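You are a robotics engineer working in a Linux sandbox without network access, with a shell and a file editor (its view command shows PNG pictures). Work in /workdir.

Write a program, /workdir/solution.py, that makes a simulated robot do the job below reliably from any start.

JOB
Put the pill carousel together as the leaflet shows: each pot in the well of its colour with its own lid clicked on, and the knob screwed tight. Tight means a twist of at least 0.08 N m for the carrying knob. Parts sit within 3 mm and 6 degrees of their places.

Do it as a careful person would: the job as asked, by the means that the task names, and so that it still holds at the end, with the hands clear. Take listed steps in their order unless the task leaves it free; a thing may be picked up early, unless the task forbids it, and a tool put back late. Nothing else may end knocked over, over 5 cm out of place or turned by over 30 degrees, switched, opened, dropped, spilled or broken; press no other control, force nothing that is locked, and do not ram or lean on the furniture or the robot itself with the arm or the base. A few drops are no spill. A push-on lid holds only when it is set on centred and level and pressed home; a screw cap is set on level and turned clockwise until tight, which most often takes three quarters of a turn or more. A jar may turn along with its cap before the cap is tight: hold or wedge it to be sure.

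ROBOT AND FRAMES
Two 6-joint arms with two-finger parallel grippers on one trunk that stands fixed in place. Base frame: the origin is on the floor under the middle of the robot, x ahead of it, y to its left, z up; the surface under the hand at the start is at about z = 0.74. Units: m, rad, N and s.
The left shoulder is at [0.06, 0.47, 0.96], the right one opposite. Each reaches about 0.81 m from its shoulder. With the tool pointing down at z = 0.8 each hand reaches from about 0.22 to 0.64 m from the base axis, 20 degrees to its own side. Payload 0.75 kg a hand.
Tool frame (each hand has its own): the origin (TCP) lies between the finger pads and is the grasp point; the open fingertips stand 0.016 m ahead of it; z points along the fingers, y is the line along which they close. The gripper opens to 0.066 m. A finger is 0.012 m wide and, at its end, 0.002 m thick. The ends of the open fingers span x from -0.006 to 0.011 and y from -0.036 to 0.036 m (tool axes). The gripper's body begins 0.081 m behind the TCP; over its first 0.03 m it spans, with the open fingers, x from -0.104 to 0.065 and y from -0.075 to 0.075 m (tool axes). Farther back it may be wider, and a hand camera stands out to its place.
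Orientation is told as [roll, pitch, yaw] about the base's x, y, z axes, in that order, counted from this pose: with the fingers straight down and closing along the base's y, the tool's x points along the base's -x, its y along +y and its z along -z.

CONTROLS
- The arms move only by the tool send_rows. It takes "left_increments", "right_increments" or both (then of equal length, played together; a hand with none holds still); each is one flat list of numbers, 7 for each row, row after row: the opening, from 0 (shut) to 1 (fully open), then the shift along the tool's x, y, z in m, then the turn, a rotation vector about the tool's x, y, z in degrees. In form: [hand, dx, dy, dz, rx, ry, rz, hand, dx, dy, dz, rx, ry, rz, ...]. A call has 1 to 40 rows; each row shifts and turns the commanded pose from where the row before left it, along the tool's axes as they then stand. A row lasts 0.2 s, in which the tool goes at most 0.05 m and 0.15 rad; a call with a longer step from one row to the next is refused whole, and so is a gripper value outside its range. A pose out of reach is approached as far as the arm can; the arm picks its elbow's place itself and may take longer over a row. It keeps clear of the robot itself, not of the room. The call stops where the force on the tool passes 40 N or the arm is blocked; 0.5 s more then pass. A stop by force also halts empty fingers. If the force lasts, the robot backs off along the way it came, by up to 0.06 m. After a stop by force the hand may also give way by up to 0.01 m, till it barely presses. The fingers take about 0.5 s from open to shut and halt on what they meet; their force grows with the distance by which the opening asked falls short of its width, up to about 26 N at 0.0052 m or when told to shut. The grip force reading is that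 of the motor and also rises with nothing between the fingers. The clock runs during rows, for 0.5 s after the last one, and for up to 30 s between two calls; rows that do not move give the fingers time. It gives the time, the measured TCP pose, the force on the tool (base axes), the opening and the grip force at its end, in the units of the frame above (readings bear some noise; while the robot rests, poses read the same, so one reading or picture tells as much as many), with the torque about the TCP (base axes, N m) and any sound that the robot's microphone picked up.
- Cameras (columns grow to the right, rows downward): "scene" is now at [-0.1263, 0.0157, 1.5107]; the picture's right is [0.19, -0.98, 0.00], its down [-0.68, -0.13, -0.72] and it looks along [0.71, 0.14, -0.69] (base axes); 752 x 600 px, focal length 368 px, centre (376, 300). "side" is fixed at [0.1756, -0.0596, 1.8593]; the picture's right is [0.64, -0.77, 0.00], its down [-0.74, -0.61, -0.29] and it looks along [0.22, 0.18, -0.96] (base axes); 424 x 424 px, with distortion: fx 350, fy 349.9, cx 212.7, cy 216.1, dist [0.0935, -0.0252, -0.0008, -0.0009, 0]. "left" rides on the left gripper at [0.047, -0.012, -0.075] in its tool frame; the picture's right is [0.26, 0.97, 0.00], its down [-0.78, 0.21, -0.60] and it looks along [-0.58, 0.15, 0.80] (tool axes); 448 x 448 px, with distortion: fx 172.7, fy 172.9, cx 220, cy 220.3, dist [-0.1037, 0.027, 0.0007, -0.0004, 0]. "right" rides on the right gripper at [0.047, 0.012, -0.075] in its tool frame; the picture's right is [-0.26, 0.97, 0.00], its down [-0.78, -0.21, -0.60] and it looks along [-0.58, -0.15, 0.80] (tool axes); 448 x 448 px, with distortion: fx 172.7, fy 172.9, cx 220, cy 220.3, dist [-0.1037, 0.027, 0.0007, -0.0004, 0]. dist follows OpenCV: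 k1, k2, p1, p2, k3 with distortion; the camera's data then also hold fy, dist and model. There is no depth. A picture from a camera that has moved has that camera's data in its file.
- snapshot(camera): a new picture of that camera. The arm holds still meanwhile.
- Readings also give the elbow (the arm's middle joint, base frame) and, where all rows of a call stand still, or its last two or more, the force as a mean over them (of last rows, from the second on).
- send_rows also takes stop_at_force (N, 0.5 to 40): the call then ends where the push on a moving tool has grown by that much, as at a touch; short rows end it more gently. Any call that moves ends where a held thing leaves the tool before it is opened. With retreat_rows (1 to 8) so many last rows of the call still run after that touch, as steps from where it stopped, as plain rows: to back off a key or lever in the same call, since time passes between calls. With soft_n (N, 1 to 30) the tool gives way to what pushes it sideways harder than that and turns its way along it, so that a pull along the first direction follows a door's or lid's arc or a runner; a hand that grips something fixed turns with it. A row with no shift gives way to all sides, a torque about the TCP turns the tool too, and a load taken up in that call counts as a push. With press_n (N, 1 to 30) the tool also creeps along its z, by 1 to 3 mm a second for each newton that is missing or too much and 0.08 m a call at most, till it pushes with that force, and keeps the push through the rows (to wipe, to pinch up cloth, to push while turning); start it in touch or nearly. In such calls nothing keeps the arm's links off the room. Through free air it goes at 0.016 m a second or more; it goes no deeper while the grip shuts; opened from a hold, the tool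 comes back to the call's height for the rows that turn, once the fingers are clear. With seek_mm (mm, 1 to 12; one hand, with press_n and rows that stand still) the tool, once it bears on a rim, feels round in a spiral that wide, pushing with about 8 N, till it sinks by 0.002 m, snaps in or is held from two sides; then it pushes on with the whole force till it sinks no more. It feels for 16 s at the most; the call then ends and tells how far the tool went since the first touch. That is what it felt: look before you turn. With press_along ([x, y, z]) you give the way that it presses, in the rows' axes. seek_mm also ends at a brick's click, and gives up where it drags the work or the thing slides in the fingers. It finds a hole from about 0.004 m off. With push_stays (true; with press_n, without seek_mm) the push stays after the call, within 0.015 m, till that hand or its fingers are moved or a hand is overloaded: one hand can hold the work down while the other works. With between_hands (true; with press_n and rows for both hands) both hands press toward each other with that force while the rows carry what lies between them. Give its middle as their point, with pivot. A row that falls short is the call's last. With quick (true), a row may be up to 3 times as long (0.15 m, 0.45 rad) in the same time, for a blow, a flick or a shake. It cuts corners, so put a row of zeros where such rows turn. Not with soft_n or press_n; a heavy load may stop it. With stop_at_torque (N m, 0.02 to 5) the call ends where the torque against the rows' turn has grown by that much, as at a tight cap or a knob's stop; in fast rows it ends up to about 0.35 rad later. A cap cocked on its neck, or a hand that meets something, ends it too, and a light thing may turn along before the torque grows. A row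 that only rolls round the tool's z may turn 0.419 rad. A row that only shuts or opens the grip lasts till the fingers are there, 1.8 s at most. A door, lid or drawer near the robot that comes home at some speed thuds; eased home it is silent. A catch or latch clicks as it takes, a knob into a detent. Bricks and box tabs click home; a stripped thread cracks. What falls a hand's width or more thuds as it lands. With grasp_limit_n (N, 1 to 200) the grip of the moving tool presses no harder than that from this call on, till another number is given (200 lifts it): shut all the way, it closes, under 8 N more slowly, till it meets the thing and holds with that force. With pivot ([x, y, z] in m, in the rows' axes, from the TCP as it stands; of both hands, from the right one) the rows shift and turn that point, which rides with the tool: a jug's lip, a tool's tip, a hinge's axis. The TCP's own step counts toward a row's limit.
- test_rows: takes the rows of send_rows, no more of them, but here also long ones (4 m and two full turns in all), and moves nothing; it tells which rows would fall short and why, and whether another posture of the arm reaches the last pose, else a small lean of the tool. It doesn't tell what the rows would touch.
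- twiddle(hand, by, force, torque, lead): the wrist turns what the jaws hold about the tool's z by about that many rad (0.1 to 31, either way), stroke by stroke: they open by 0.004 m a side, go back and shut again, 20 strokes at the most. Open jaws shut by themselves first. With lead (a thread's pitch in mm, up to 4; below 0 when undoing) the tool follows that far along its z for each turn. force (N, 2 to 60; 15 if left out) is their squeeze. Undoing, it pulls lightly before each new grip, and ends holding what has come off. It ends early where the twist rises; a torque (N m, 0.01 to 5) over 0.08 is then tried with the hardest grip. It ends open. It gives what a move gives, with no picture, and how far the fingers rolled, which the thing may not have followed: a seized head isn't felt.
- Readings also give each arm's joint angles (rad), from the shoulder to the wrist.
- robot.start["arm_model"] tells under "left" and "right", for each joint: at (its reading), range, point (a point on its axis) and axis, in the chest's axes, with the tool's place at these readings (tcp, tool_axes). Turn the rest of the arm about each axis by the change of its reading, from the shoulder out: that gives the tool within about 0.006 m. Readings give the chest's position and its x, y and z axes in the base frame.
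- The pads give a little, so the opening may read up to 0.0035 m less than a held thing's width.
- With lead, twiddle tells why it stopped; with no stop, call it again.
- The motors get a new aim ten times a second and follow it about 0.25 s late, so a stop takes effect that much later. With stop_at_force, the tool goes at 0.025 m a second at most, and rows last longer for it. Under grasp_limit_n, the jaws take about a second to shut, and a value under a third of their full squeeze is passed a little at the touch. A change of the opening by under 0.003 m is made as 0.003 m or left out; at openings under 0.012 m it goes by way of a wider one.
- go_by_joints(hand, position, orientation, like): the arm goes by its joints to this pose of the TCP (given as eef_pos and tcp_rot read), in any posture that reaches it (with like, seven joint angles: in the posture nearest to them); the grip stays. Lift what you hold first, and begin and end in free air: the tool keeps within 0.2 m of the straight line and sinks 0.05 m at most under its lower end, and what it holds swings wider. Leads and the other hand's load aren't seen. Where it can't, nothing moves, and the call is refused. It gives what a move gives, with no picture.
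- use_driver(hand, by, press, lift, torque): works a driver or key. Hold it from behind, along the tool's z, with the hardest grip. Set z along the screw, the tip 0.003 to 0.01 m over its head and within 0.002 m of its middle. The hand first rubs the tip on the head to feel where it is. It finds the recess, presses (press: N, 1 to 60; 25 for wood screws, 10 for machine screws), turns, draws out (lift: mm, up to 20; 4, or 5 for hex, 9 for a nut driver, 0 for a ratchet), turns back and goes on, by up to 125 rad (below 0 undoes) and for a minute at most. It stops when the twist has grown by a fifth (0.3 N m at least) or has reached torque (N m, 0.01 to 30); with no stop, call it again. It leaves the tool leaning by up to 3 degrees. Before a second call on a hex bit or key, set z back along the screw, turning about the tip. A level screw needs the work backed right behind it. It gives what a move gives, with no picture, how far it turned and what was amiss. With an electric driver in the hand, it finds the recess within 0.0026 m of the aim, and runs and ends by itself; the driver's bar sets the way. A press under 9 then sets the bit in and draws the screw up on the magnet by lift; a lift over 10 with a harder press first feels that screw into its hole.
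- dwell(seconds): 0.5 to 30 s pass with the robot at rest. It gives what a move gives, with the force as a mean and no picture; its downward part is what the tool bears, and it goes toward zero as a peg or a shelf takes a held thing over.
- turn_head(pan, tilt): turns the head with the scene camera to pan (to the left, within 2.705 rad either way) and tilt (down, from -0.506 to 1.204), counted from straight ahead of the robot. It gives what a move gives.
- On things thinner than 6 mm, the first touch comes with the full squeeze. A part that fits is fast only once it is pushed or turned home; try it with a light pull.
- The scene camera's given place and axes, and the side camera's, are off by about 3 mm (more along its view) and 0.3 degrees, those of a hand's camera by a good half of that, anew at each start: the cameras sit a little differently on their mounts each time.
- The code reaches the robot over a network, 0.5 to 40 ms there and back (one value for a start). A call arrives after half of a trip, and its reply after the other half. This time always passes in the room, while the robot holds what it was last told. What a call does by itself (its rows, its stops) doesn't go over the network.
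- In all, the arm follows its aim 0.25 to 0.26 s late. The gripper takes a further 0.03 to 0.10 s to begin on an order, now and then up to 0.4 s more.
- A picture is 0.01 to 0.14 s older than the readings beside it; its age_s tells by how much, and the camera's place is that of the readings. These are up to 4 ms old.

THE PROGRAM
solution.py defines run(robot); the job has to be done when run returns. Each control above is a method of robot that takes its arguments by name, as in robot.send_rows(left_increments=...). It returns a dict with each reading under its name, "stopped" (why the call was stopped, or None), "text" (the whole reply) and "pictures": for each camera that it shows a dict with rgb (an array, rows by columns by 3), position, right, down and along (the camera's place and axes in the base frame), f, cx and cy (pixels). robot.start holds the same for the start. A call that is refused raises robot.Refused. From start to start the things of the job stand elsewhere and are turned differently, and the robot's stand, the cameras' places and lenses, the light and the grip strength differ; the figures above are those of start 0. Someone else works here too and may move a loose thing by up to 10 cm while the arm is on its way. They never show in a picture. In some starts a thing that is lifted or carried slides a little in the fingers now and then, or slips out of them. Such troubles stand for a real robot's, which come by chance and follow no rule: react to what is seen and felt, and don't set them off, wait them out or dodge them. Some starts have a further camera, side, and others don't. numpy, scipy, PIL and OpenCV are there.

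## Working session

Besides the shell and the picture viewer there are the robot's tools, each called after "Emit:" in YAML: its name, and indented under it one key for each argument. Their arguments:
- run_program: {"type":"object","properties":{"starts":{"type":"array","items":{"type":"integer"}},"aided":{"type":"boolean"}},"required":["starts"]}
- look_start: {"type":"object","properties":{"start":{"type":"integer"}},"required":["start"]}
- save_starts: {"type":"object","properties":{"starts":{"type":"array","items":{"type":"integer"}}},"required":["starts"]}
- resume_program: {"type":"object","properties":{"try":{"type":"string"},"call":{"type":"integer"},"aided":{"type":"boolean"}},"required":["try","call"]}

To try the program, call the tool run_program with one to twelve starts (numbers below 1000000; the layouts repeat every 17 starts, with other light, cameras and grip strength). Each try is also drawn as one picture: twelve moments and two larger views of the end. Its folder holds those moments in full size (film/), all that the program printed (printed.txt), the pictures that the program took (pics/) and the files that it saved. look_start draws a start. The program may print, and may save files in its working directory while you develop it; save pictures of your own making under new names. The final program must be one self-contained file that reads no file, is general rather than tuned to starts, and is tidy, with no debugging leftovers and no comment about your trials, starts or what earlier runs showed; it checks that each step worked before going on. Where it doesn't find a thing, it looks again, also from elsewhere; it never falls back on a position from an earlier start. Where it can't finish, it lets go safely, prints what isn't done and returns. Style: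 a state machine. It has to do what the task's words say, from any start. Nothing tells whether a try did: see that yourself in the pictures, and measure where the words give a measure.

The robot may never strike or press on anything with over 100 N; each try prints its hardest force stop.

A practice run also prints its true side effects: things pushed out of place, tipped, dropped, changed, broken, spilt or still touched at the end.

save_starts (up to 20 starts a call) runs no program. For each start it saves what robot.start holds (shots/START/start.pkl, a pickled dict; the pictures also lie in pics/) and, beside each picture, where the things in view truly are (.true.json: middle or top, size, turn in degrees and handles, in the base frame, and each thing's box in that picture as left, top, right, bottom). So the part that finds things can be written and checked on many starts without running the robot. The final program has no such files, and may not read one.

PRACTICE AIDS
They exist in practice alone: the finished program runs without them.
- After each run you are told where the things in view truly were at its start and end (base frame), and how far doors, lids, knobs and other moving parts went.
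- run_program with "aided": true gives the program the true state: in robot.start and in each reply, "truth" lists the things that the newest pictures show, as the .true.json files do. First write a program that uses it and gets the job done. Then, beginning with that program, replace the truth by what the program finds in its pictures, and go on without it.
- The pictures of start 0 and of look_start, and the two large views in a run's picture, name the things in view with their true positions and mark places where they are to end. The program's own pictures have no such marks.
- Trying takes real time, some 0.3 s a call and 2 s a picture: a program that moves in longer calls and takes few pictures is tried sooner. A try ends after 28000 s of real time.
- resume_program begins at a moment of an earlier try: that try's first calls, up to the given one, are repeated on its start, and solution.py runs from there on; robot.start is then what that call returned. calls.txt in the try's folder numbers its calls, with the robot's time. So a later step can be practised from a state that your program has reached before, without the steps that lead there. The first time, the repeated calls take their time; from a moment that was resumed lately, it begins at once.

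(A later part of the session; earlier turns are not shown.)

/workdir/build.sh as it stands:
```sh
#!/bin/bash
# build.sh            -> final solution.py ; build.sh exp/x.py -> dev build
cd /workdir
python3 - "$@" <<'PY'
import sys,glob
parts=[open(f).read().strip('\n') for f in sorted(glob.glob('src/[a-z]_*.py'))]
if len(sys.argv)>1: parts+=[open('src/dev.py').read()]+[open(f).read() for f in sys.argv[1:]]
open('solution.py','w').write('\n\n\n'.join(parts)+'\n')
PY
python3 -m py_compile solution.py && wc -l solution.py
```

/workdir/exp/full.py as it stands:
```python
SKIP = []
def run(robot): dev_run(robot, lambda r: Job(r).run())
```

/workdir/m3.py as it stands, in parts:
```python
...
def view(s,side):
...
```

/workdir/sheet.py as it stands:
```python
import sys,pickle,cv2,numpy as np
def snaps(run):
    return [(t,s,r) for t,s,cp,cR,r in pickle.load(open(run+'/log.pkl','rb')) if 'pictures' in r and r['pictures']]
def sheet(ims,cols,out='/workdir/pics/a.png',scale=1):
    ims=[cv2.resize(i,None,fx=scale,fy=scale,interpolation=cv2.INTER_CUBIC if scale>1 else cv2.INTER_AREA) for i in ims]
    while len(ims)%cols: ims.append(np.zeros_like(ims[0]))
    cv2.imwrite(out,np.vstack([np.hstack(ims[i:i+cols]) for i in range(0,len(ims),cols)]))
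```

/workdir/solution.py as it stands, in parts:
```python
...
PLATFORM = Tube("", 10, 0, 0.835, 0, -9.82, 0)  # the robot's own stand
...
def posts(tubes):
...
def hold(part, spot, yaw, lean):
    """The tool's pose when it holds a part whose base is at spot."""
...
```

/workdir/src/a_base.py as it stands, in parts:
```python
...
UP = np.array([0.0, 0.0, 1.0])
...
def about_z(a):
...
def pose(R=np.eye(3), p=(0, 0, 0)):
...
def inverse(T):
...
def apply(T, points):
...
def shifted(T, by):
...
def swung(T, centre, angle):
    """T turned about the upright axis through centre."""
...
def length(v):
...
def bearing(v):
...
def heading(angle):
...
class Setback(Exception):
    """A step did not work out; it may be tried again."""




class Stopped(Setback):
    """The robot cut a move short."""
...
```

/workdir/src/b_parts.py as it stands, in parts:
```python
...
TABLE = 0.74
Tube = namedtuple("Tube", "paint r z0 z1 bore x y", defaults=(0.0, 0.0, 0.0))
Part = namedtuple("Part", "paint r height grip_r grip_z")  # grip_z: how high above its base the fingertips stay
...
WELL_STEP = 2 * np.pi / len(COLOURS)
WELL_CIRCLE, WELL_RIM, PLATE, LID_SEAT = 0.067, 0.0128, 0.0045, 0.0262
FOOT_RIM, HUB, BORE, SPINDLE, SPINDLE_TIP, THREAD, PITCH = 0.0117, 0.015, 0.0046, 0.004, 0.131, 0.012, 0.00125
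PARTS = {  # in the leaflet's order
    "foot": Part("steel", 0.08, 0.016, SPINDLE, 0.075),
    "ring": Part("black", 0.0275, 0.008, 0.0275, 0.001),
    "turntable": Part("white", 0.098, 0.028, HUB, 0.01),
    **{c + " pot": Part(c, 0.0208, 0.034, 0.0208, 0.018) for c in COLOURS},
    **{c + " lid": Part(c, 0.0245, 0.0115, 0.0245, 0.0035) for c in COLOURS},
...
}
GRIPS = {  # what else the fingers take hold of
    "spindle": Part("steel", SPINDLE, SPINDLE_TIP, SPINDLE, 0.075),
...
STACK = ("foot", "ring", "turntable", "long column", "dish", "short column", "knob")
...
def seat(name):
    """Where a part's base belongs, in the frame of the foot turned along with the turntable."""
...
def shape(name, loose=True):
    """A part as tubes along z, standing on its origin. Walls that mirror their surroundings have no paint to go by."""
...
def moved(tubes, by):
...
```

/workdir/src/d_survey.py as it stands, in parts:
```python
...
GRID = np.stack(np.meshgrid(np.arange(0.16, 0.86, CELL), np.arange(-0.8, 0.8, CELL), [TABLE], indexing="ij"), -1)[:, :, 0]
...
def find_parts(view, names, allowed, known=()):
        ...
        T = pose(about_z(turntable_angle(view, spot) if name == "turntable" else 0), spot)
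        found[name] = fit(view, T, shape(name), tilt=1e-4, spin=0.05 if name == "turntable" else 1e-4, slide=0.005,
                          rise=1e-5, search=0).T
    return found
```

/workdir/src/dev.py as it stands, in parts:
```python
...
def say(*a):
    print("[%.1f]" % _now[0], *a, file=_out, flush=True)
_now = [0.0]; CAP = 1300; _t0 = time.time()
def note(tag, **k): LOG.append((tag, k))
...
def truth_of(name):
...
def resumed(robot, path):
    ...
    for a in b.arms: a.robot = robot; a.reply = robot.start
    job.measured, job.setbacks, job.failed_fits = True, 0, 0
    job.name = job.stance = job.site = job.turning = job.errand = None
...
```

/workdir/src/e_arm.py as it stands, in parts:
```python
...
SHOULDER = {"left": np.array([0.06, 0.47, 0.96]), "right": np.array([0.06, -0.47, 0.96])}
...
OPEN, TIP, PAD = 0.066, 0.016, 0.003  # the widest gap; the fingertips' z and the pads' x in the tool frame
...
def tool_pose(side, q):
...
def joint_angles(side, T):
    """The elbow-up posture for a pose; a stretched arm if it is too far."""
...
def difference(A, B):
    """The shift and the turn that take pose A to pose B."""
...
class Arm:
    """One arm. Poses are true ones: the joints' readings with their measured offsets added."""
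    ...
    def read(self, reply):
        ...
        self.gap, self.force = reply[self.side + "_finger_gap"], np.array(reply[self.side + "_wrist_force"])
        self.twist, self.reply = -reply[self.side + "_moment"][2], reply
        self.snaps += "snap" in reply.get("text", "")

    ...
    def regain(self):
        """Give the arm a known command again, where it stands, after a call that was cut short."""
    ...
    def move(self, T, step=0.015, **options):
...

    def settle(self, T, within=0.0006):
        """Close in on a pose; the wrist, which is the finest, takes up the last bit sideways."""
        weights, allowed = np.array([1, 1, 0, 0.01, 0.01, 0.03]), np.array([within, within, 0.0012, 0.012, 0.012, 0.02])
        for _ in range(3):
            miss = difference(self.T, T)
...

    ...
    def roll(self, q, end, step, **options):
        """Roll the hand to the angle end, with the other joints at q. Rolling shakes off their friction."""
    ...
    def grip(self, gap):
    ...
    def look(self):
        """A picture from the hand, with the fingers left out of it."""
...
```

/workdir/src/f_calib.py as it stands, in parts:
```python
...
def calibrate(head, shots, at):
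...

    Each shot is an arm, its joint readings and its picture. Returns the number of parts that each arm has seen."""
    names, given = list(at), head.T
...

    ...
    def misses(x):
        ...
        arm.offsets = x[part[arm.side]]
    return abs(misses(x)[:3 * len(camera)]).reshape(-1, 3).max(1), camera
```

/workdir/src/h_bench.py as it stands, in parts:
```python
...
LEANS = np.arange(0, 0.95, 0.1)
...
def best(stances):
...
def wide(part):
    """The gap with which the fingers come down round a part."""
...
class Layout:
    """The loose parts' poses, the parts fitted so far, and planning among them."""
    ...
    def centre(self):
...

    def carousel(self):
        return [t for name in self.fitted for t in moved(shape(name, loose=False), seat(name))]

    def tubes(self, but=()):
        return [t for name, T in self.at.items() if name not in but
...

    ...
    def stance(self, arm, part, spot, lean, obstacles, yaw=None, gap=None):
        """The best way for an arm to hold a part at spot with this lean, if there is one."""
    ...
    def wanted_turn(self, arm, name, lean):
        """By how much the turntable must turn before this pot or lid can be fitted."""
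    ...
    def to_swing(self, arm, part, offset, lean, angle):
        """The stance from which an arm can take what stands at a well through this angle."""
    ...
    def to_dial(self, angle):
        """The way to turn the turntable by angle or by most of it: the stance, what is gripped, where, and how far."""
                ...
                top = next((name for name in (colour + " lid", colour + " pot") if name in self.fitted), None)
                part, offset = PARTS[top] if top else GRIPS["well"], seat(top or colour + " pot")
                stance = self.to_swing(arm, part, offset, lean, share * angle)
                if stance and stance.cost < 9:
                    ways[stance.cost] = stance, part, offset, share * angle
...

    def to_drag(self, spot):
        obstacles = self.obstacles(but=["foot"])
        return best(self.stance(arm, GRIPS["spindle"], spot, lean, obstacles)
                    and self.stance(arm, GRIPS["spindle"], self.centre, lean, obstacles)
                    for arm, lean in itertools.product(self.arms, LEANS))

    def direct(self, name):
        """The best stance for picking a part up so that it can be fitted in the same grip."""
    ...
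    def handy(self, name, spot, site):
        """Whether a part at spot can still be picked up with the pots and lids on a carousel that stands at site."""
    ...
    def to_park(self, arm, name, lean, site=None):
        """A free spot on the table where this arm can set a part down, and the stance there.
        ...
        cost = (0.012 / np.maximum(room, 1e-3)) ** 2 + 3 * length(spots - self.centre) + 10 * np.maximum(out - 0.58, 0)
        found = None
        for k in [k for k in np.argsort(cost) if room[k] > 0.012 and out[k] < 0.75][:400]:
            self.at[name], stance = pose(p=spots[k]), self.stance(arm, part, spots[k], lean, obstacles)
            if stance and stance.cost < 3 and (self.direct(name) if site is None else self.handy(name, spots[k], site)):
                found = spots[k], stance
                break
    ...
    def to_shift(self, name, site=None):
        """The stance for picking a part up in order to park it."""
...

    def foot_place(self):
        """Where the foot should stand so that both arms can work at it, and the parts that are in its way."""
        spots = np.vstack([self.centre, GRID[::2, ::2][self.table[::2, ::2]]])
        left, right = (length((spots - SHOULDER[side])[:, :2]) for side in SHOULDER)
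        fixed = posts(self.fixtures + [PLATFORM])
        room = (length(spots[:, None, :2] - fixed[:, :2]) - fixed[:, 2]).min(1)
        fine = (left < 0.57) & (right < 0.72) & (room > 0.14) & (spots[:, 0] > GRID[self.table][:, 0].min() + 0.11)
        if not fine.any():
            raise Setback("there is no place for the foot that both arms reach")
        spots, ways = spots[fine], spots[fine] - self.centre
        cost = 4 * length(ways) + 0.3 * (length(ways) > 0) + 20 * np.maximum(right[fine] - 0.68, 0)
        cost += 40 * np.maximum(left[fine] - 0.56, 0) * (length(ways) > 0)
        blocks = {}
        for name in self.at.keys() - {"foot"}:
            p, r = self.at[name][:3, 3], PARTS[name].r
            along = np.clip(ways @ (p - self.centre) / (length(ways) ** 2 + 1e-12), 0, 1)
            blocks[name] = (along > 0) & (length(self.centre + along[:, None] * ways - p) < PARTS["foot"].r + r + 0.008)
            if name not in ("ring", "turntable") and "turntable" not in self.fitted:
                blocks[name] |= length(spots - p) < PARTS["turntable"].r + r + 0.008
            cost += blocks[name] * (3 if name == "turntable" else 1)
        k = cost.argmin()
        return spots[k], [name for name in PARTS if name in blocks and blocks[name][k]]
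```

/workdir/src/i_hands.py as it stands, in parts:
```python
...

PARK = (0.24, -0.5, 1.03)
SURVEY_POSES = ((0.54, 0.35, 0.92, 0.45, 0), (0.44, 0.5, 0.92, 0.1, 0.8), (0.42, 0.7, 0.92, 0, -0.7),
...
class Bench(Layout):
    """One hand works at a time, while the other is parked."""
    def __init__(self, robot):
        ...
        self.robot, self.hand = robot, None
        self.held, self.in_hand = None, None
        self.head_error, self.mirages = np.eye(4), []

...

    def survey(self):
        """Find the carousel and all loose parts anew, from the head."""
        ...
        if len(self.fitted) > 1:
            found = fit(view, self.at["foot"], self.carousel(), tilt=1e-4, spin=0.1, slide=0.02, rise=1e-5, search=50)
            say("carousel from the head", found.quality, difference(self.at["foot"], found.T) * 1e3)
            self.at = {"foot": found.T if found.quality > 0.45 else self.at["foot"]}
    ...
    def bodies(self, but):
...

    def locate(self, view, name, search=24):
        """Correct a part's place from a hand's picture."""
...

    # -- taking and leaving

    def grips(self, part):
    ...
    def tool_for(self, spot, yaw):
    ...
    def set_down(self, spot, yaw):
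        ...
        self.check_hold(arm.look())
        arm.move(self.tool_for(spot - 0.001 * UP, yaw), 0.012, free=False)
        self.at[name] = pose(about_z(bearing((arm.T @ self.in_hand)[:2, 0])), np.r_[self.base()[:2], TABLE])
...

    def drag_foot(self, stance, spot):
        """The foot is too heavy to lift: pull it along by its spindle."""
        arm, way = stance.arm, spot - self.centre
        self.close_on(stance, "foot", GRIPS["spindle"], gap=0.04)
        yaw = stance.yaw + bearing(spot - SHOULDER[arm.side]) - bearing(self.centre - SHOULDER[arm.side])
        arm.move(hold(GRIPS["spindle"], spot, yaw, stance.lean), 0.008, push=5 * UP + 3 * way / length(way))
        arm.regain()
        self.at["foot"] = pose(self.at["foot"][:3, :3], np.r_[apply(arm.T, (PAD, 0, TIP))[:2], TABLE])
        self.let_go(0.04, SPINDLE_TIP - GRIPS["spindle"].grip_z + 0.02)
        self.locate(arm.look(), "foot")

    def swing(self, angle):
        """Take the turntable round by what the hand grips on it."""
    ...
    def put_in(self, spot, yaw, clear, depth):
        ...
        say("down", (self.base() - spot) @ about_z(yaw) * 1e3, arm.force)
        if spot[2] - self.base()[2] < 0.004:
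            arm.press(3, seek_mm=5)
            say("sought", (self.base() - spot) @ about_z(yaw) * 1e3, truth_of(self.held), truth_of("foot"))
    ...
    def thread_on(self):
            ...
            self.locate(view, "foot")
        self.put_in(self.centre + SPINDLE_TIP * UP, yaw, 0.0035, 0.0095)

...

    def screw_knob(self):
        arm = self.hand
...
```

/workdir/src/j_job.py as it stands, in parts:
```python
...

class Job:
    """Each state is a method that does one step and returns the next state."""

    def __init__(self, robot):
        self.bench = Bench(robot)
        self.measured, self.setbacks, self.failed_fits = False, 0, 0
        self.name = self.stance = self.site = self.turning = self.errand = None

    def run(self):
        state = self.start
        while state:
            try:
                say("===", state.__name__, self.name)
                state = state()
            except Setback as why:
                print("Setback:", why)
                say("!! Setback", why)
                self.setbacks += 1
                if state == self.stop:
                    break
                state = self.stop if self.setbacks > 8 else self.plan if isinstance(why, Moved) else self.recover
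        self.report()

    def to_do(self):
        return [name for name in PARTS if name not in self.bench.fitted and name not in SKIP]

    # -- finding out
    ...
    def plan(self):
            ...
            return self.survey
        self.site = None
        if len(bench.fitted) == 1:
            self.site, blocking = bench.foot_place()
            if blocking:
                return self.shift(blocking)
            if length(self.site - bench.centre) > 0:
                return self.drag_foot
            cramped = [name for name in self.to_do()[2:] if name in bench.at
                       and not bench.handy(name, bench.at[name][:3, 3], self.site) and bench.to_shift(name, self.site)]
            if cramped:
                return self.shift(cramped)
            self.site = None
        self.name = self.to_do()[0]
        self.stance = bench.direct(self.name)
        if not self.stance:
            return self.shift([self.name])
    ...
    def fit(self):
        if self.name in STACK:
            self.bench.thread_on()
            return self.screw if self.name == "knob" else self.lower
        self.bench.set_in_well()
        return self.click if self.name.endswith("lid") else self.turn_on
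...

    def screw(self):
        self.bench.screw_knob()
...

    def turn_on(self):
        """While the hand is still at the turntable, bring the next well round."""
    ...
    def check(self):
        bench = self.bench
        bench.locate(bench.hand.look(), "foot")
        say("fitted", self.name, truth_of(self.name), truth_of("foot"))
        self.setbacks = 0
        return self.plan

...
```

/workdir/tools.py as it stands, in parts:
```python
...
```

```bash
cd /workdir
python3 - <<'EOF'
def sub(p,a,b,n=1):
    s=open(p).read();assert s.count(a)>=1,(p,a);open(p,'w').write(s.replace(a,b) if n==0 else s.replace(a,b,n))
def cut(p,a,z,b):
    s=open(p).read();i=s.index(a);j=s.index(z,i) if z else len(s);open(p,'w').write(s[:i]+b+s[j:])
sub('src/a_base.py','tried again."""\n\n\n\n\n','tried again."""\n\n\n')
cut('src/b_parts.py','GRIPS = {','STACK = ','''WELL = Part("white", 0.0255, WELL_RIM - PLATE, 0.0255, 0.002)  # an empty well, as a handle on the turntable
''')
sub('src/h_bench.py','GRIPS["well"]','WELL')
sub('src/d_survey.py','''fit(view, T, shape(name), tilt=1e-4, spin=0.05 if name == "turntable" else 1e-4, slide=0.005,
                          rise=1e-5, search=0).T''','''fit(view, T, shape(name), spin=0.05 if name == "turntable" else 1e-4, slide=0.005, rise=1e-5).T''')
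sub('src/f_calib.py','shape(name), tilt=1e-4, spin','shape(name), spin')
sub('src/f_calib.py',''' Returns the number of parts that each arm has seen.''','')
sub('src/f_calib.py','''
    return abs(misses(x)[:3 * len(camera)]).reshape(-1, 3).max(1), camera''','')
sub('src/e_arm.py','''        weights, allowed = np.array([1, 1, 0, 0.01, 0.01, 0.03]), np.array([within, within, 0.0012, 0.012, 0.012, 0.02])
''','''        weights, allowed = np.array([1, 1, 0, 0.01, 0.01, 0.03]), np.array([within, within, height, 0.012, 0.012, 0.02])
''')
sub('src/e_arm.py','def settle(self, T, within=0.0006):','def settle(self, T, within, height=0.0012):')
sub('src/e_arm.py','''self.twist, self.reply = -reply[self.side + "_moment"][2], reply''','''self.twist, self.reply = reply[self.side + "_moment"][2], reply''')
H='src/h_bench.py'
cut(H,'    def carousel(self):','    def tubes(','''    def carousel(self, but=None):
        return [t for name in self.fitted if name != but for t in moved(shape(name, loose=False), seat(name))]

    def spindle(self):
        """The free length of the spindle, as a handle on the foot."""
        top = max(seat(name)[2] + PARTS[name].height for name in self.fitted)
        return Part("steel", SPINDLE, SPINDLE_TIP, SPINDLE, max(PARTS["foot"].grip_z, top + 0.003))

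''')
cut(H,'    def to_drag(','    def direct(','''    def to_drag(self, spot):
        obstacles = self.obstacles(but=["foot"])
        return best(self.stance(arm, self.spindle(), spot, lean, obstacles)
                    and self.stance(arm, self.spindle(), self.centre, lean, obstacles)
                    for arm, lean in itertools.product(self.arms, LEANS))

''')
cut(H,'    def foot_place(',None,'''    def foot_place(self):
        """Where the foot should stand so that both arms can work at it, and the parts that are in its way."""
        spots = np.vstack([self.centre, GRID[::2, ::2][self.table[::2, ::2]]])
        ways = spots - self.centre
        ease = 0.008 * (length(ways) == 0)
        left, right = (length((spots - SHOULDER[side])[:, :2]) - ease for side in SHOULDER)
        fixed = posts(self.fixtures + [PLATFORM])
        room = (length(spots[:, None, :2] - fixed[:, :2]) - fixed[:, 2]).min(1) + ease
        fine = (left < 0.57) & (right < 0.72) & (room > 0.14) & (spots[:, 0] + ease > GRID[self.table][:, 0].min() + 0.11)
        if not fine.any():
            raise Setback("there is no place for the foot that both arms reach")
        cost = np.where(fine, 4 * length(ways) + 20 * np.maximum(right - 0.68, 0), np.inf)
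        cost += (0.3 + 40 * np.maximum(left - 0.56, 0)) * (ease == 0)
        blocks, sweep = {}, max(PARTS[name].r for name in self.fitted)
        for name in self.at.keys() - {"foot"}:
            p, r = self.at[name][:3, 3], PARTS[name].r + 0.008
            along = np.clip(ways @ (p - self.centre) / (length(ways) ** 2 + 1e-12), 0, 1)
            blocks[name] = (along > 0) & (length(self.centre + along[:, None] * ways - p) < sweep + r)
            if name not in STACK[:3] and "turntable" not in self.fitted:
                blocks[name] |= length(spots - p) < PARTS["turntable"].r + r
            cost += blocks[name] * (3 if name == "turntable" else 1)
        k = 0 if fine[0] and "turntable" in self.fitted else cost.argmin()
        return spots[k], [name for name in PARTS if name in blocks and blocks[name][k]]
''')
I='src/i_hands.py'
sub(I,'PARK = (0.24, -0.5, 1.03)','''ROLL = 2.75  # how far the wrist rolls either way
TIGHT = 0.25  # N m: the twist asked for, with a margin for the wrist's own friction
PARK = (0.24, -0.5, 1.03)''')
sub(I,'''        self.held, self.in_hand = None, None
''','''        self.held = self.in_hand = self.lean = self.knob = None
''')
sub(I,'''            found = fit(view, self.at["foot"], self.carousel(), tilt=1e-4, spin=0.1, slide=0.02, rise=1e-5, search=50)
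''','''            found = self.find_carousel(view, slide=0.02, rise=1e-5, search=50)
''')
sub(I,'''    def survey(self):''','''    def find_carousel(self, view, others=(), **leeways):
        """Match the carousel to a picture; if that goes badly, try the turntable at other angles."""
        fits = []
        for angle in sorted(np.arange(-7, 7) * WELL_STEP / 2, key=abs) if "turntable" in self.fitted else [0]:
            fits.append(fit(view, swung(self.at["foot"], self.centre, angle), self.carousel(), others,
                            spin=0.1 if "turntable" in self.fitted else 1e-4, **leeways))
            if fits[-1].quality > 0.6:
                break
        return max(fits, key=lambda found: found.quality)

    def survey(self):''')
cut(I,'    def locate(self','    # -- taking and leaving','''    def locate(self, view, name):
        """Correct a part's place from a hand's picture."""
        leeways = dict(tilt=0.003, slide=0.02, rise=0.002, search=24)
        if name == "foot":
            found = self.find_carousel(view, self.bodies(name), **leeways)
        else:
            found = fit(view, self.at[name], shape(name), self.bodies(name), spin=0.1 if name == "turntable" else 1e-4, **leeways)
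        note("locate", name=name, guess=self.at[name], T=found.T, fitted=list(self.fitted), cam=view.T, others=[(T, [tuple(t) for t in ts]) for T, ts in self.bodies(name)], side=self.hand.side, gap=self.hand.gap)
        say("locate", name, "q %.2f" % found.quality, difference(self.at[name], found.T) * 1e3, "z %.4f" % found.T[2, 3])
        if found.quality < 0.45:
            self.mirages = self.mirages[-2:] + [self.at[name][:3, 3]] * (name != "foot")
            raise Setback(f"the {name} is not where it was")
        self.at[name] = pose(about_z(bearing(found.T[:2, 0])), found.T[:3, 3])

    def check_hold(self, view, first=False):
        """Measure how the held part sits in the fingers, and whether it has slid down in them."""
        arm, tubes = self.hand, shape(self.held)
        T = arm.T @ self.in_hand
        kept = fit(view, T, tubes, spin=0.05, slide=0.002 if first else 1e-5, rise=0.001 if first else 1e-5, search=6 * first)
        slid = max((fit(view, shifted(T, -drop * UP), tubes, tilt=0.05, spin=0.05, slide=0.0015, rise=0.005, jaws=arm.T[:3, 1])
                    for drop in (0.003, 0.008)), key=lambda found: found.quality)
        note("hold", name=self.held, guess=T, T=kept.T, cam=view.T, tool=arm.T, side=arm.side, gap=arm.gap, first=first)
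        say("in hand", self.held, "q %.2f" % kept.quality, difference(T, kept.T)[:3] * 1e3, "slid q %.2f" % slid.quality, difference(T, slid.T) * 1e3, truth_of(self.held))
        doubt = -0.05 if length(kept.T[:3, 3] - T[:3, 3]) > 0.0035 else 0.2
        if slid.quality > max(0.55, kept.quality + doubt):
            say("!! SLID")
            self.in_hand = inverse(arm.T) @ slid.T
        elif first and kept.quality > 0.45:
            self.in_hand = inverse(arm.T) @ kept.T

    def seated(self, view, name):
        """Whether the picture shows a fitted part at its place."""
        T = self.at["foot"] @ pose(p=seat(name))
        found = fit(view, T, shape(name, loose=False), [(self.at["foot"], self.carousel(but=name))], tilt=0.03, spin=1e-4, slide=0.002, rise=0.003)
        say("seated", name, "q %.2f" % found.quality, difference(T, found.T) * 1e3, truth_of(name), truth_of("turntable"))
        return True

''')
sub(I,'arm.move(self.tool_for(spot - 0.001 * UP, yaw), 0.012, free=False)','arm.move(self.tool_for(spot + 0.0005 * UP, yaw), 0.012, free=False)')
cut(I,'    def drag_foot(','    def swing(','''    def drag_foot(self, stance, spot):
        """The foot is too heavy to lift: pull it along by its spindle."""
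        arm, way, spindle = stance.arm, spot - self.centre, self.spindle()
        self.close_on(stance, "foot", spindle, gap=0.04)
        turned = bearing(spot - SHOULDER[arm.side]) - bearing(self.centre - SHOULDER[arm.side])
        arm.move(hold(spindle, spot, stance.yaw + turned, stance.lean), 0.008, push=5 * UP + 3 * way / length(way))
        arm.regain()
        self.at["foot"] = pose(about_z(turned) @ self.at["foot"][:3, :3], np.r_[apply(arm.T, (PAD, 0, TIP))[:2], TABLE])
        self.let_go(0.04, SPINDLE_TIP - spindle.grip_z + 0.02)
        self.locate(arm.look(), "foot")

''')
sub(I,'''        if spot[2] - self.base()[2] < 0.004:
            arm.press''','''        if spot[2] - self.base()[2] < 0.003:
            arm.press''')
sub(I,'''        if spot[2] - self.base()[2] < 0.004:
            raise''','''        if spot[2] - self.base()[2] < 0.003:
            raise''')
sub(I,'''        self.put_in(self.centre + SPINDLE_TIP * UP, yaw, 0.0035, 0.0095)''','''        self.put_in(self.centre + SPINDLE_TIP * UP, yaw, 0.0035, 0.008 if self.held == "knob" else 0.0095)''')
cut(I,'    def screw_knob(',None,'''    def over_knob(self, xy):
        """The joint angles that have the fingers round the knob, with the hand's axis at xy."""
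        yaw = bearing(self.centre - SHOULDER[self.hand.side])
        return joint_angles(self.hand.side, hold(PARTS["knob"], np.r_[xy[:2], self.knob[2] - 0.001], yaw, 0))

    def turn_knob(self):
        """Turn the knob clockwise as far as the wrist goes, warily when it is nearly home. True once it is tight."""
        arm, resists = self.hand, False
        q = self.over_knob(arm.T[:3, 3])
        for _ in range(30):
            if not self.grips(PARTS["knob"]) or arm.angles[5] > ROLL + (0.1 if resists else -0.1):
                break
            start, free = arm.angles[5], 2 * np.pi * (self.knob[2] - self.centre[2] - seat("knob")[2] - 0.0025) / PITCH
            try:
                if resists:
                    arm.roll(q, arm.aim[5] + 0.05, 0.03)
                    if arm.twist > TIGHT:
                        say("tight", arm.twist, (self.knob - self.centre) * 1e3)
                        return True
                else:
                    arm.roll(q, min(ROLL, start + max(free, 0.6)), 0.2 if free > 0.6 else 0.08, stop_at_torque=0.2)
                resists = arm.twist > TIGHT / 2
            except Stopped:
                resists = True
            self.knob = self.knob - PITCH * (arm.angles[5] - start) / (2 * np.pi) * UP
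            say("rolled %.2f" % arm.angles[5], arm.twist, arm.gap, "free %.1f" % free)
        return False

    def regrip_knob(self):
        """Roll the open hand back, centre it on the knob by a picture, and grip again."""
        arm, q = self.hand, self.over_knob(self.hand.T[:3, 3])
        arm.grip(wide(PARTS["knob"]))
        arm.roll(q, -ROLL, 0.4)
        arm.trim[1, :5] += 0.5 * (q - arm.q)[:5]
        found = fit(arm.look(), pose(p=self.knob), shape("knob"), rise=0.002, search=14)
        say("knob q %.2f" % found.quality, (found.T[:3, 3] - self.centre) * 1e3, truth_of("turntable"))
        if found.quality < 0.45:
            raise Setback("the knob is not on the spindle")
        self.knob = found.T[:3, 3]
        self.at["foot"] = pose(self.at["foot"][:3, :3], np.r_[self.knob[:2], self.centre[2]])
        arm.settle(tool_pose(arm.side, np.r_[self.over_knob(self.knob)[:5], arm.q[5]]), 0.001, height=0.0025)
        arm.grip(0)
''')
J='src/j_job.py'
cut(J,'class Job:','    def to_do(','''class Job:
    """Each state is a method that does one step and returns the next state."""

    def __init__(self, robot):
        self.bench = Bench(robot)
        self.measured, self.tidied_for = False, np.zeros(3)
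        self.name = self.stance = self.site = self.turning = self.errand = None
        self.steps = self.setbacks = self.failed_fits = 0  # all counted since the last part was fitted

    def run(self):
        state = self.start
        while state:
            self.steps += 1
            if self.steps > 60 or self.setbacks > 6:
                state = self.stop
            try:
                say("===", state.__name__, self.name)
                state = state()
            except Setback as why:
                print("Setback:", why)
                say("!! Setback", why)
                self.setbacks += 1
                state = None if state == self.stop else self.plan if isinstance(why, Moved) else self.recover
        self.report()

''')
cut(J,'        self.site = None\n        if len(bench.fitted) == 1:','        self.name = self.to_do()[0]','''        self.site, blocking = bench.foot_place()
        if blocking:
            return self.shift(blocking)
        if length(self.site - bench.centre) > 0:
            return self.drag_foot
        if length(self.site - self.tidied_for) > 0.025:
            cramped = [name for name in self.to_do() if name in bench.at and name not in STACK[:3]
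                       and not bench.handy(name, bench.at[name][:3, 3], self.site) and bench.to_shift(name, self.site)]
            if cramped:
                return self.shift(cramped)
            self.tidied_for = self.site
        self.site = None
''')
sub(J,'''            self.bench.thread_on()
            return self.screw if self.name == "knob" else self.lower
''','''            self.bench.thread_on()
            return self.start_screwing if self.name == "knob" else self.lower
''')
cut(J,'    def screw(self):','    def turn_on(','''    def start_screwing(self):
        bench = self.bench
        bench.held, bench.knob = None, bench.base()
        bench.hand.trim[1] = (bench.hand.trim[0] + bench.hand.trim[2]) / 2
        return self.screw

    def screw(self):
        return self.release if self.bench.turn_knob() else self.regrip

    def regrip(self):
        self.bench.regrip_knob()
        return self.screw

''')
sub(J,'''        bench.locate(bench.hand.look(), "foot")
        say("fitted", self.name, truth_of(self.name), truth_of("foot"))
        self.setbacks = 0
''','''        view = bench.hand.look()
        bench.locate(view, "foot")
        bench.seated(view, self.name)
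        self.steps = self.setbacks = 0
''')
sub('src/dev.py','job.measured, job.setbacks, job.failed_fits = True, 0, 0','job.measured, job.setbacks, job.failed_fits, job.steps = True, 0, 0, 0; job.tidied_for = b.centre if len(b.fitted) > 1 else np.zeros(3); b.knob = None')
sub('src/dev.py','CAP = 1300','CAP = 1250')
sub('src/dev.py','> 4200','> 4800')
EOF
grep -n "GRIPS" src/[a-z]_*.py; ./build.sh exp/full.py; python3 -m pyflakes solution.py 2>/dev/null | head
```

```text
1655 solution.py
```

```bash
cd /workdir && cat > t14.py <<'EOF'
exec(open('/workdir/dv.py').read())
def say(*a):pass
def dump_state(*a):pass
SKIP=[]
class A:
    def __init__(s,side): s.side=side; s.offsets=np.zeros(6)
    reaches=Arm.reaches
    def __repr__(s): return s.side[0].upper()
LAY=pickle.load(open('layouts.pkl','rb'))
def sim(s,disturb=None):
    F,fx,bare=LAY[s]
    t0=time.time();b=Layout([A('left'),A('right')]);b.at=dict(F);b.fixtures=[Tube(*t) for t in fx]
    b.table=cv2.fillConvexPoly(np.zeros(bare.shape,np.uint8),cv2.convexHull(cv2.findNonZero(np.uint8(bare))),1)>0
    j=Job.__new__(Job);j.bench=b;j.tidied_for=np.zeros(3);out=f'{s}: ';steps=0;worst=0
    try:
      while j.to_do():
        steps+=1
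        if steps>18: out+='LOOP';break
        if disturb: out+=disturb(b,j) or ''
        if j.to_do()[0] not in b.at: out+='?';b.fitted.append(j.to_do()[0]);continue
        t1=time.time();st=j.plan();worst=max(worst,time.time()-t1)
        if st==j.drag_foot:
            d=b.to_drag(j.site)
            if not d: raise Setback('no drag')
            out+=f'drag{length(j.site-b.centre):.2f} ';b.at['foot']=pose(b.at['foot'][:3,:3],j.site)
        elif st==j.dial:
            w=b.to_dial(j.turning);b.at['foot']=swung(b.at['foot'],b.centre,w[3]);out+='d '
        elif j.errand==j.park_part:
            was=b.at.pop(j.name);f=b.to_park(j.stance.arm,j.name,j.stance.lean,j.site);b.at[j.name]=pose(was[:3,:3],f[0]);out+=f'[{j.name} {j.stance.arm}{j.stance.lean*10:.0f}] '
        else:
            d=j.stance;out+=f'{d.arm}{d.lean*10:.0f}'+(f'(c{d.cost:.0f}) ' if d.cost>3 else ' ');was=b.at.pop(j.name);b.fitted.append(j.name);steps=0
            if j.name=='turntable': b.at['foot']=pose(was[:3,:3],b.centre)
            if j.name not in STACK:
                fo=j.to_do()[0];st=fo not in STACK and fo in b.at and b.direct(fo);a=st and b.wanted_turn(st.arm,fo,st.lean)
                if a and b.to_swing(d.arm,PARTS[j.name],seat(j.name),d.lean,a): b.at['foot']=swung(b.at['foot'],b.centre,a)
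    except Setback as e: out+='FAIL '+str(e)
    print(out,'%.0fs/%.0f'%(time.time()-t0,worst),flush=True)
if __name__=='__main__':
    for s in (map(int,sys.argv[1:]) if sys.argv[1:] else LAY): sim(s)
EOF
(timeout 560 python3 t14.py 0 1 2 3 4 5 6 7 8 > /tmp/a.txt 2>&1 &  timeout 560 python3 t14.py 9 10 11 12 13 14 15 16 > /tmp/b.txt 2>&1; wait); cat /tmp/a.txt /tmp/b.txt
```

```text
Traceback (most recent call last):
  File "/workdir/t14.py", line 39, in <module>
    for s in (map(int,sys.argv[1:]) if sys.argv[1:] else LAY): sim(s)
                                                               ~~~^^^
  File "/workdir/t14.py", line 21, in sim
    t1=time.time();st=j.plan();worst=max(worst,time.time()-t1)
                      ~~~~~~^^
  File "<string>", line 60, in plan
AttributeError: 'Job' object has no attribute 'name'
Traceback (most recent call last):
  File "/workdir/t14.py", line 39, in <module>
    for s in (map(int,sys.argv[1:]) if sys.argv[1:] else LAY): sim(s)
                                                               ~~~^^^
  File "/workdir/t14.py", line 21, in sim
    t1=time.time();st=j.plan();worst=max(worst,time.time()-t1)
                      ~~~~~~^^
  File "<string>", line 60, in plan
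AttributeError: 'Job' object has no attribute 'name'
```

```bash
cd /workdir && sed -i "s/j.bench=b;/j.bench=b;j.name=None;/" t14.py; export OMP_NUM_THREADS=1 OPENBLAS_NUM_THREADS=1; (timeout 560 python3 t14.py 0 1 2 3 4 5 6 7 8 > /tmp/a.txt 2>&1 &  timeout 560 python3 t14.py 9 10 11 12 13 14 15 16 > /tmp/b.txt 2>&1; wait); cat /tmp/a.txt /tmp/b.txt
```

```text
0: [green lid L4] [pink lid L2] [long column L2] drag0.16 [red pot L6] L2 L2 FAIL no hand can turn the turntable 2s/0
1: drag0.09 L2 L2 L2 R4 R5 R3 R3 R3 R4 R2 d R5 R5 R5 R5 R4 R5 L2 L1 L1 [knob R1] L0  3s/0
2: [ring L2] drag0.12 L2 L2 FAIL no hand can turn the turntable 1s/0
3: [ring R2] [dish L1] drag0.15 R3 L2 R2 R3 R3 R5 R3 R3 R3 R2 R5 R5 R5 R4 R5 R5 R3 L2 L1 [knob R1] L0  3s/1
4: R5 L2 FAIL no hand can turn the turntable 1s/0
5: [long column L2] drag0.14 L1 L2 FAIL no hand can turn the turntable 1s/0
6: drag0.05 [knob L6] L2 L2 FAIL no hand can turn the turntable 1s/0
7: L2 L2 FAIL no hand can turn the turntable 1s/0
8: [ring L1] [long column L2] drag0.14 L2 L2 FAIL no hand can turn the turntable 1s/0
9: L2 L2 FAIL no hand can turn the turntable 1s/0
10: [short column L2] drag0.06 L1 L1 FAIL no hand can turn the turntable 1s/0
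11: [ring L2] drag0.12 L2 L2 FAIL no hand can turn the turntable 1s/0
12: [ring L1] [red pot R2] drag0.15 L1 L2 FAIL no hand can turn the turntable 1s/0
13: [ring L2] drag0.12 L3 L2 FAIL no hand can turn the turntable 1s/0
14: [ring L2] drag0.12 L2 L2 FAIL no hand can turn the turntable 1s/0
15: drag0.09 L2 L2 FAIL no hand can turn the turntable 1s/0
16: drag0.03 L1 L2 FAIL no hand can turn the turntable 1s/0
```

```bash
cd /workdir && sed -i 's/WELL = Part("white", 0.0255, WELL_RIM - PLATE, 0.0255, 0.002)/WELL = Part("white", 0.0255, WELL_RIM - PLATE, 0.0255, 0.003)/' src/b_parts.py && sed -i 's/if stance and stance.cost < 9:/if stance and stance.cost < 12:/' src/h_bench.py; export OMP_NUM_THREADS=1 OPENBLAS_NUM_THREADS=1; (timeout 560 python3 t14.py 0 1 2 3 4 5 6 7 8 > /tmp/a.txt 2>&1 &  timeout 560 python3 t14.py 9 10 11 12 13 14 15 16 > /tmp/b.txt 2>&1; wait); cat /tmp/a.txt /tmp/b.txt; grep -n "dial" -A12 exp/e2.py | head -40
```

```text
0: [green lid L4] [pink lid L2] [long column L2] drag0.16 [red pot L6] L2 L2 d R2 R3 R4 d L3 R3 R3 R3 d L2 R4 d L4 R5 d L4 R4 R5 L2 L1 L1 L0  4s/0
1: drag0.09 L2 L2 L2 R4 R5 R3 R3 R3 R4 R2 d R5 R5 R5 R5 R4 R5 L2 L1 L1 [knob R1] L0  3s/0
2: [ring L2] drag0.12 L2 L2 d R2 R3 R5 R3 R3 R3 R3 R2 R4 R4 R5 R4 R5 R5 L5 L1 L2 L0  2s/0
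3: [ring R2] [dish L1] drag0.15 R3 L2 R2 R3 R3 R5 R3 R3 R3 R2 R5 R5 R5 R4 R5 R5 R3 L2 L1 [knob R1] L0  3s/1
4: R5 L2 d R1 R4 R3 R3 R3 R3 R3 R1 R5 R4 R5 R5 R5 R5 L4 L1 L1 L0  2s/0
5: [long column L2] drag0.14 L1 L2 d R3 R4 d L3 [red pot R8] d R3 d L3 R4 R4 R3 R4 R5 R5 R4 R4 R5 L1 L1 L0 L0  4s/0
6: drag0.05 [knob L6] L2 L2 d R4 d R4 d R5 R5 R4 d R4 d R4 d R3 d R5 R5 R4 d R4 d R5 R5 L2 L1 L0 L0  4s/0
7: L2 L2 d R2 R3 R3 R6 R4 R3 R3 R1 R5 R4 R5 R4 R5 R4 L3 L3 L1 FAIL the knob is out of reach 319s/0
8: [ring L1] [long column L2] drag0.14 L2 L2 d R2 R3 R3 d L3 R4 R4 R6 R4 R5 R5 R5 R4 R5 R5 L2 L2 L1 [knob R1] L0  3s/0
9: L2 L2 d R4 R4 R4 R3 d R3 d R3 d R4 R3 d L4 R4 R5 ?d R5 R5 L2 L1 L1 FAIL the knob is out of reach 306s/0
10: [short column L2] drag0.06 L1 L1 d R2 d R3 R3 d L4 R3 R3 R4 R4 R5 R4 R5 d L4 R4 R5 L1 L0 L2 L0  3s/0
11: [ring L2] drag0.12 L2 L2 d R2 R5 R3 R3 R3 R3 R3 R2 R5 R4 R4 R5 R5 R5 L1 L2 L2 [knob R1] L0  3s/0
12: [ring L1] [red pot R2] drag0.15 L1 L2 d R1 R5 R2 R3 R3 R3 R3 R1 R5 R5 R4 R4 R4 R4 L1 L2 L1 R0  2s/0
13: [ring L2] drag0.12 L3 L2 d R2 [yellow pot R7] d R3 d L3 L3 [pink pot R7] R3 R3 R3 R2 R4 d L4 R5 R4 R5 R5 L2 L2 L0 L0  4s/0
14: [ring L2] drag0.12 L2 L2 d R3 R3 R3 R3 R3 R5 R4 R2 d R4 R4 R5 R4 R5 R5 L2 L1 L0 [knob R5] L0  3s/0
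15: drag0.09 L2 L2 d R1 [yellow pot R8] d R3 R3 R3 R3 R3 R4 R2 R5 R4 R5 d L4 R5 R5 L2 L1 L1 L0  3s/0
16: drag0.03 L1 L2 d R2 R3 R5 d L4 R3 R3 R3 R2 R4 R4 R5 R4 R4 R4 L3 L1 L2 [knob R2] L0  4s/1
23:                way = b.to_dial(b.facing(s.arm, name) + .35 * 1); say("=== dial", way[0].arm.side, way[0].lean, way[1].paint, way[3]); b.dial(*way); b.locate(b.hand.look(), "foot")
24-        say("=== ", name, s.arm.side, "lean %.1f" % s.lean)
25-        b.pick(s, name)
26-        if name in STACK:
27-            for _ in range(3):
28-                sunk = b.thread_on(name, b.to_fit(s.arm, name, s.lean).yaw)
29-                if sunk > .004 or name == "knob": break
30-            else: return
31-            b.screw_knob() if name == "knob" else b.slide_down(name)
32-        elif name.endswith("pot"): b.seat_pot(name)
33-        else: b.click_lid(name)
34-        b.fitted.append(name); b.locate(b.hand.look(), "foot"); say("fitted", name, truth_of(name), truth_of("foot"))
35-    for a in b.arms: b.park(a)
```

```bash
cd /workdir && cat > t15.py <<'EOF'
exec(open('/workdir/t14.py').read().split("def sim")[0])
for s in (7,9,4):
    F,fx,bare=LAY[s];c=F['foot'][:3,3];print(s,c*1e3,[length((c-SHOULDER[x])[:2]) for x in SHOULDER],F['knob'][:3,3]*1e3)
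a=A('left')
for L in np.arange(.55,.6,.005):
    print('%.3f'%L,[ '%.2f'%joint_angles('left',hold(PARTS['knob'],SHOULDER['left']*(1,1,0)+L*heading(-.8)+(TABLE+z)*UP,-.8,0))[2] for z in (.118,.131,.146,.16)])
EOF
python3 t15.py; for s in 0 2 3 4 5 6 7; do python3 -c "
import pickle,glob,numpy as np
d=pickle.load(open(sorted(glob.glob('/workdir/runs/012_start$s/state_*.pkl'))[-1],'rb'));print($s,[np.round(a['offsets'],3) for a in d['arms']],np.linalg.norm(d['at']['foot'][:2,3]-(.06,.47)))"; done
```

```text
7 [440.  35. 740.] [np.float64(0.5776028047023317), np.float64(0.6320007911387454)] [294.    2.3 740. ]
9 [487.  81. 740.] [np.float64(0.577624445466083), np.float64(0.6970867951697263)] [385.1 -32.9 740. ]
4 [436.  40. 740.] [np.float64(0.5712057422680553), np.float64(0.6336213380245334)] [302.5  15.2 740. ]
0.550 ['0.96', '0.94', '0.90', '0.87']
0.555 ['0.92', '0.89', '0.85', '0.82']
0.560 ['0.87', '0.84', '0.80', '0.76']
0.565 ['0.82', '0.79', '0.75', '0.70']
0.570 ['0.76', '0.73', '0.68', '0.63']
0.575 ['0.70', '0.67', '0.61', '0.55']
0.580 ['0.63', '0.59', '0.53', '0.44']
0.585 ['0.55', '0.50', '0.41', '0.20']
0.590 ['0.44', '0.35', '0.20', '0.20']
0.595 ['0.20', '0.20', '0.20', '0.20']
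0 [array([ 0.014, -0.004,  0.001, -0.024, -0.001, -0.016]), array([ 0.031,  0.013, -0.015, -0.078, -0.013, -0.024])] 0.5520491308974876
2 [array([ 0.022, -0.01 ,  0.012, -0.04 , -0.017,  0.059]), array([-0.001,  0.005, -0.008,  0.017, -0.016, -0.038])] 0.5449946976243439
3 [array([-0.008, -0.007,  0.01 ,  0.016, -0.045,  0.044]), array([ 0.002, -0.001,  0.   , -0.019, -0.023, -0.033])] 0.5463664154990227
4 [array([ 0.007, -0.005,  0.009, -0.022,  0.001, -0.049]), array([-0.005,  0.001, -0.005,  0.006,  0.029,  0.051])] 0.5690433677153085
5 [array([ 0.005, -0.001,  0.001,  0.021,  0.013,  0.018]), array([ 0.001, -0.001, -0.005,  0.02 , -0.021, -0.037])] 0.49371880838725735
6 [array([ 0.042, -0.009,  0.01 , -0.114,  0.   , -0.004]), array([ 0.014,  0.001,  0.   , -0.04 ,  0.005,  0.036])] 0.5361145720460155
7 [array([ 0.022, -0.012,  0.028, -0.008,  0.057,  0.033]), array([ 0.008,  0.   , -0.005,  0.044, -0.007, -0.038])] 0.558635461002542
```

```bash
cd /workdir && python3 - <<'EOF'
def sub(p,a,b,n=1):
    s=open(p).read();assert s.count(a)>=1,(p,a);open(p,'w').write(s.replace(a,b) if n==0 else s.replace(a,b,n))
H='src/h_bench.py'
sub(H,'fine = (left < 0.57) &','fine = (left < 0.562) &')
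sub(H,'np.maximum(left - 0.56, 0)','np.maximum(left - 0.555, 0)')
sub(H,'''        found = None
        for k in [k for k in np.argsort(cost) if room[k] > 0.012 and out[k] < 0.75][:400]:
            self.at[name], stance = pose(p=spots[k]), self.stance(arm, part, spots[k], lean, obstacles)
            if stance and stance.cost < 3 and (self.direct(name) if site is None else self.handy(name, spots[k], site)):
''','''        found, trials = None, 0
        for k in [k for k in np.argsort(cost) if room[k] > 0.012 and out[k] < 0.75][:400]:
            self.at[name], stance = pose(p=spots[k]), self.stance(arm, part, spots[k], lean, obstacles)
            if not stance or stance.cost > 3 or trials > 40:
                continue
            trials += 1
            if self.direct(name) if site is None else self.handy(name, spots[k], site):
''')
EOF
export OMP_NUM_THREADS=1 OPENBLAS_NUM_THREADS=1; (timeout 560 python3 t14.py 0 1 2 3 4 5 6 7 8 > /tmp/a.txt 2>&1 &  timeout 560 python3 t14.py 9 10 11 12 13 14 15 16 > /tmp/b.txt 2>&1; wait); cat /tmp/a.txt /tmp/b.txt
```

```text
0: [orange lid L1] [pink lid L2] [long column L2] drag0.16 L1 L2 d R3 R3 R4 [red pot L6] d L2 R3 R3 R4 d L3 R4 d L4 R5 d L4 R4 R5 L2 L0 L1 [knob L2] L0  5s/0
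1: drag0.10 L2 L2 L2 R4 R5 R3 R3 R3 R4 R2 d R5 R5 R5 R5 R4 R5 L2 L1 L1 [knob R1] L0  3s/0
2: [ring L2] drag0.13 L2 L2 d R2 R3 R5 R3 R3 R3 R3 R2 R4 R4 R5 R4 R5 R5 L5 L1 L2 L0  2s/0
3: [ring R2] [dish L1] drag0.16 R3 L2 R2 R3 R3 R5 R3 R3 R3 R2 R5 R5 R5 R4 R5 R5 R3 L2 L1 [knob R2] L0  2s/0
4: drag0.02 R5 L2 d R1 R4 R3 R3 R3 R3 R3 R1 R5 R4 R5 R5 R5 R5 L4 L0 L1 L0  2s/0
5: [long column L2] drag0.14 L1 L2 d R3 R4 d L3 [red pot R8] d R3 d L3 R4 R4 R3 R4 R5 R5 R4 R4 R5 L1 L1 L0 L0  4s/0
6: drag0.05 [knob L6] L2 L2 d R4 d R4 d R5 R5 R4 d R4 d R4 d R3 d R5 R5 R4 d R4 d R5 R5 L2 L1 L0 L0  4s/0
7: drag0.03 L2 L1 d R2 R3 R3 R6 R4 R3 R3 R1 R5 R4 R5 R4 R5 R4 L2 L3 L1 L0  3s/0
8: [ring L1] [long column L2] drag0.14 L2 L2 d R2 R3 R3 d L2 R4 R4 R6 R4 R5 R5 R5 R4 R5 R5 L2 L1 L1 [knob R1] L0  4s/0
9: drag0.04 L2 L2 d R2 d R3 R4 R3 R3 R3 R3 R3 d L4 R4 R5 ?d R5 R5 L1 L1 L0 [knob R2] L0  3s/0
10: [short column L2] drag0.06 L1 L1 d R2 d R3 R3 d L4 R3 R3 R4 R4 R5 R4 R5 d L4 R4 R5 L1 L0 L2 L0  3s/0
11: [ring L2] drag0.12 L2 L2 d R2 R5 R3 R3 R3 R3 R3 R2 R5 R4 R4 R5 R5 R5 L1 L2 L2 [knob R1] L0  4s/0
12: [ring L1] [red pot R2] drag0.15 L1 L2 d R1 R5 R2 R3 R3 R3 R3 R1 R5 R5 R4 R4 R4 R4 L1 L2 L1 [knob L5] L0  15s/13
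13: [ring L2] drag0.12 L3 L2 d R2 [yellow pot R7] d R3 d L3 L3 [pink pot R7] R3 R3 R4 R3 R4 d L4 R5 R4 R5 R5 L2 L2 L0 L0  4s/0
14: [ring L2] drag0.12 L1 L2 d R3 R3 R3 R3 R3 R5 R4 R2 d R4 R4 R5 R4 R5 R5 L2 L1 L0 [knob R5] L0  3s/0
15: drag0.10 L2 L2 d R2 [yellow pot R8] d R3 R3 R3 R3 R3 R4 R2 R5 R4 R5 d L4 R5 R5 L2 L1 L1 L0  3s/0
16: drag0.03 L1 L2 d R2 R3 R5 d L4 R3 R3 R3 R2 R4 R4 R5 R4 R4 R4 L3 L1 L2 [knob R2] L0  4s/1
```

```bash
cd /workdir && ./build.sh exp/full.py
```

```text
1658 solution.py
```

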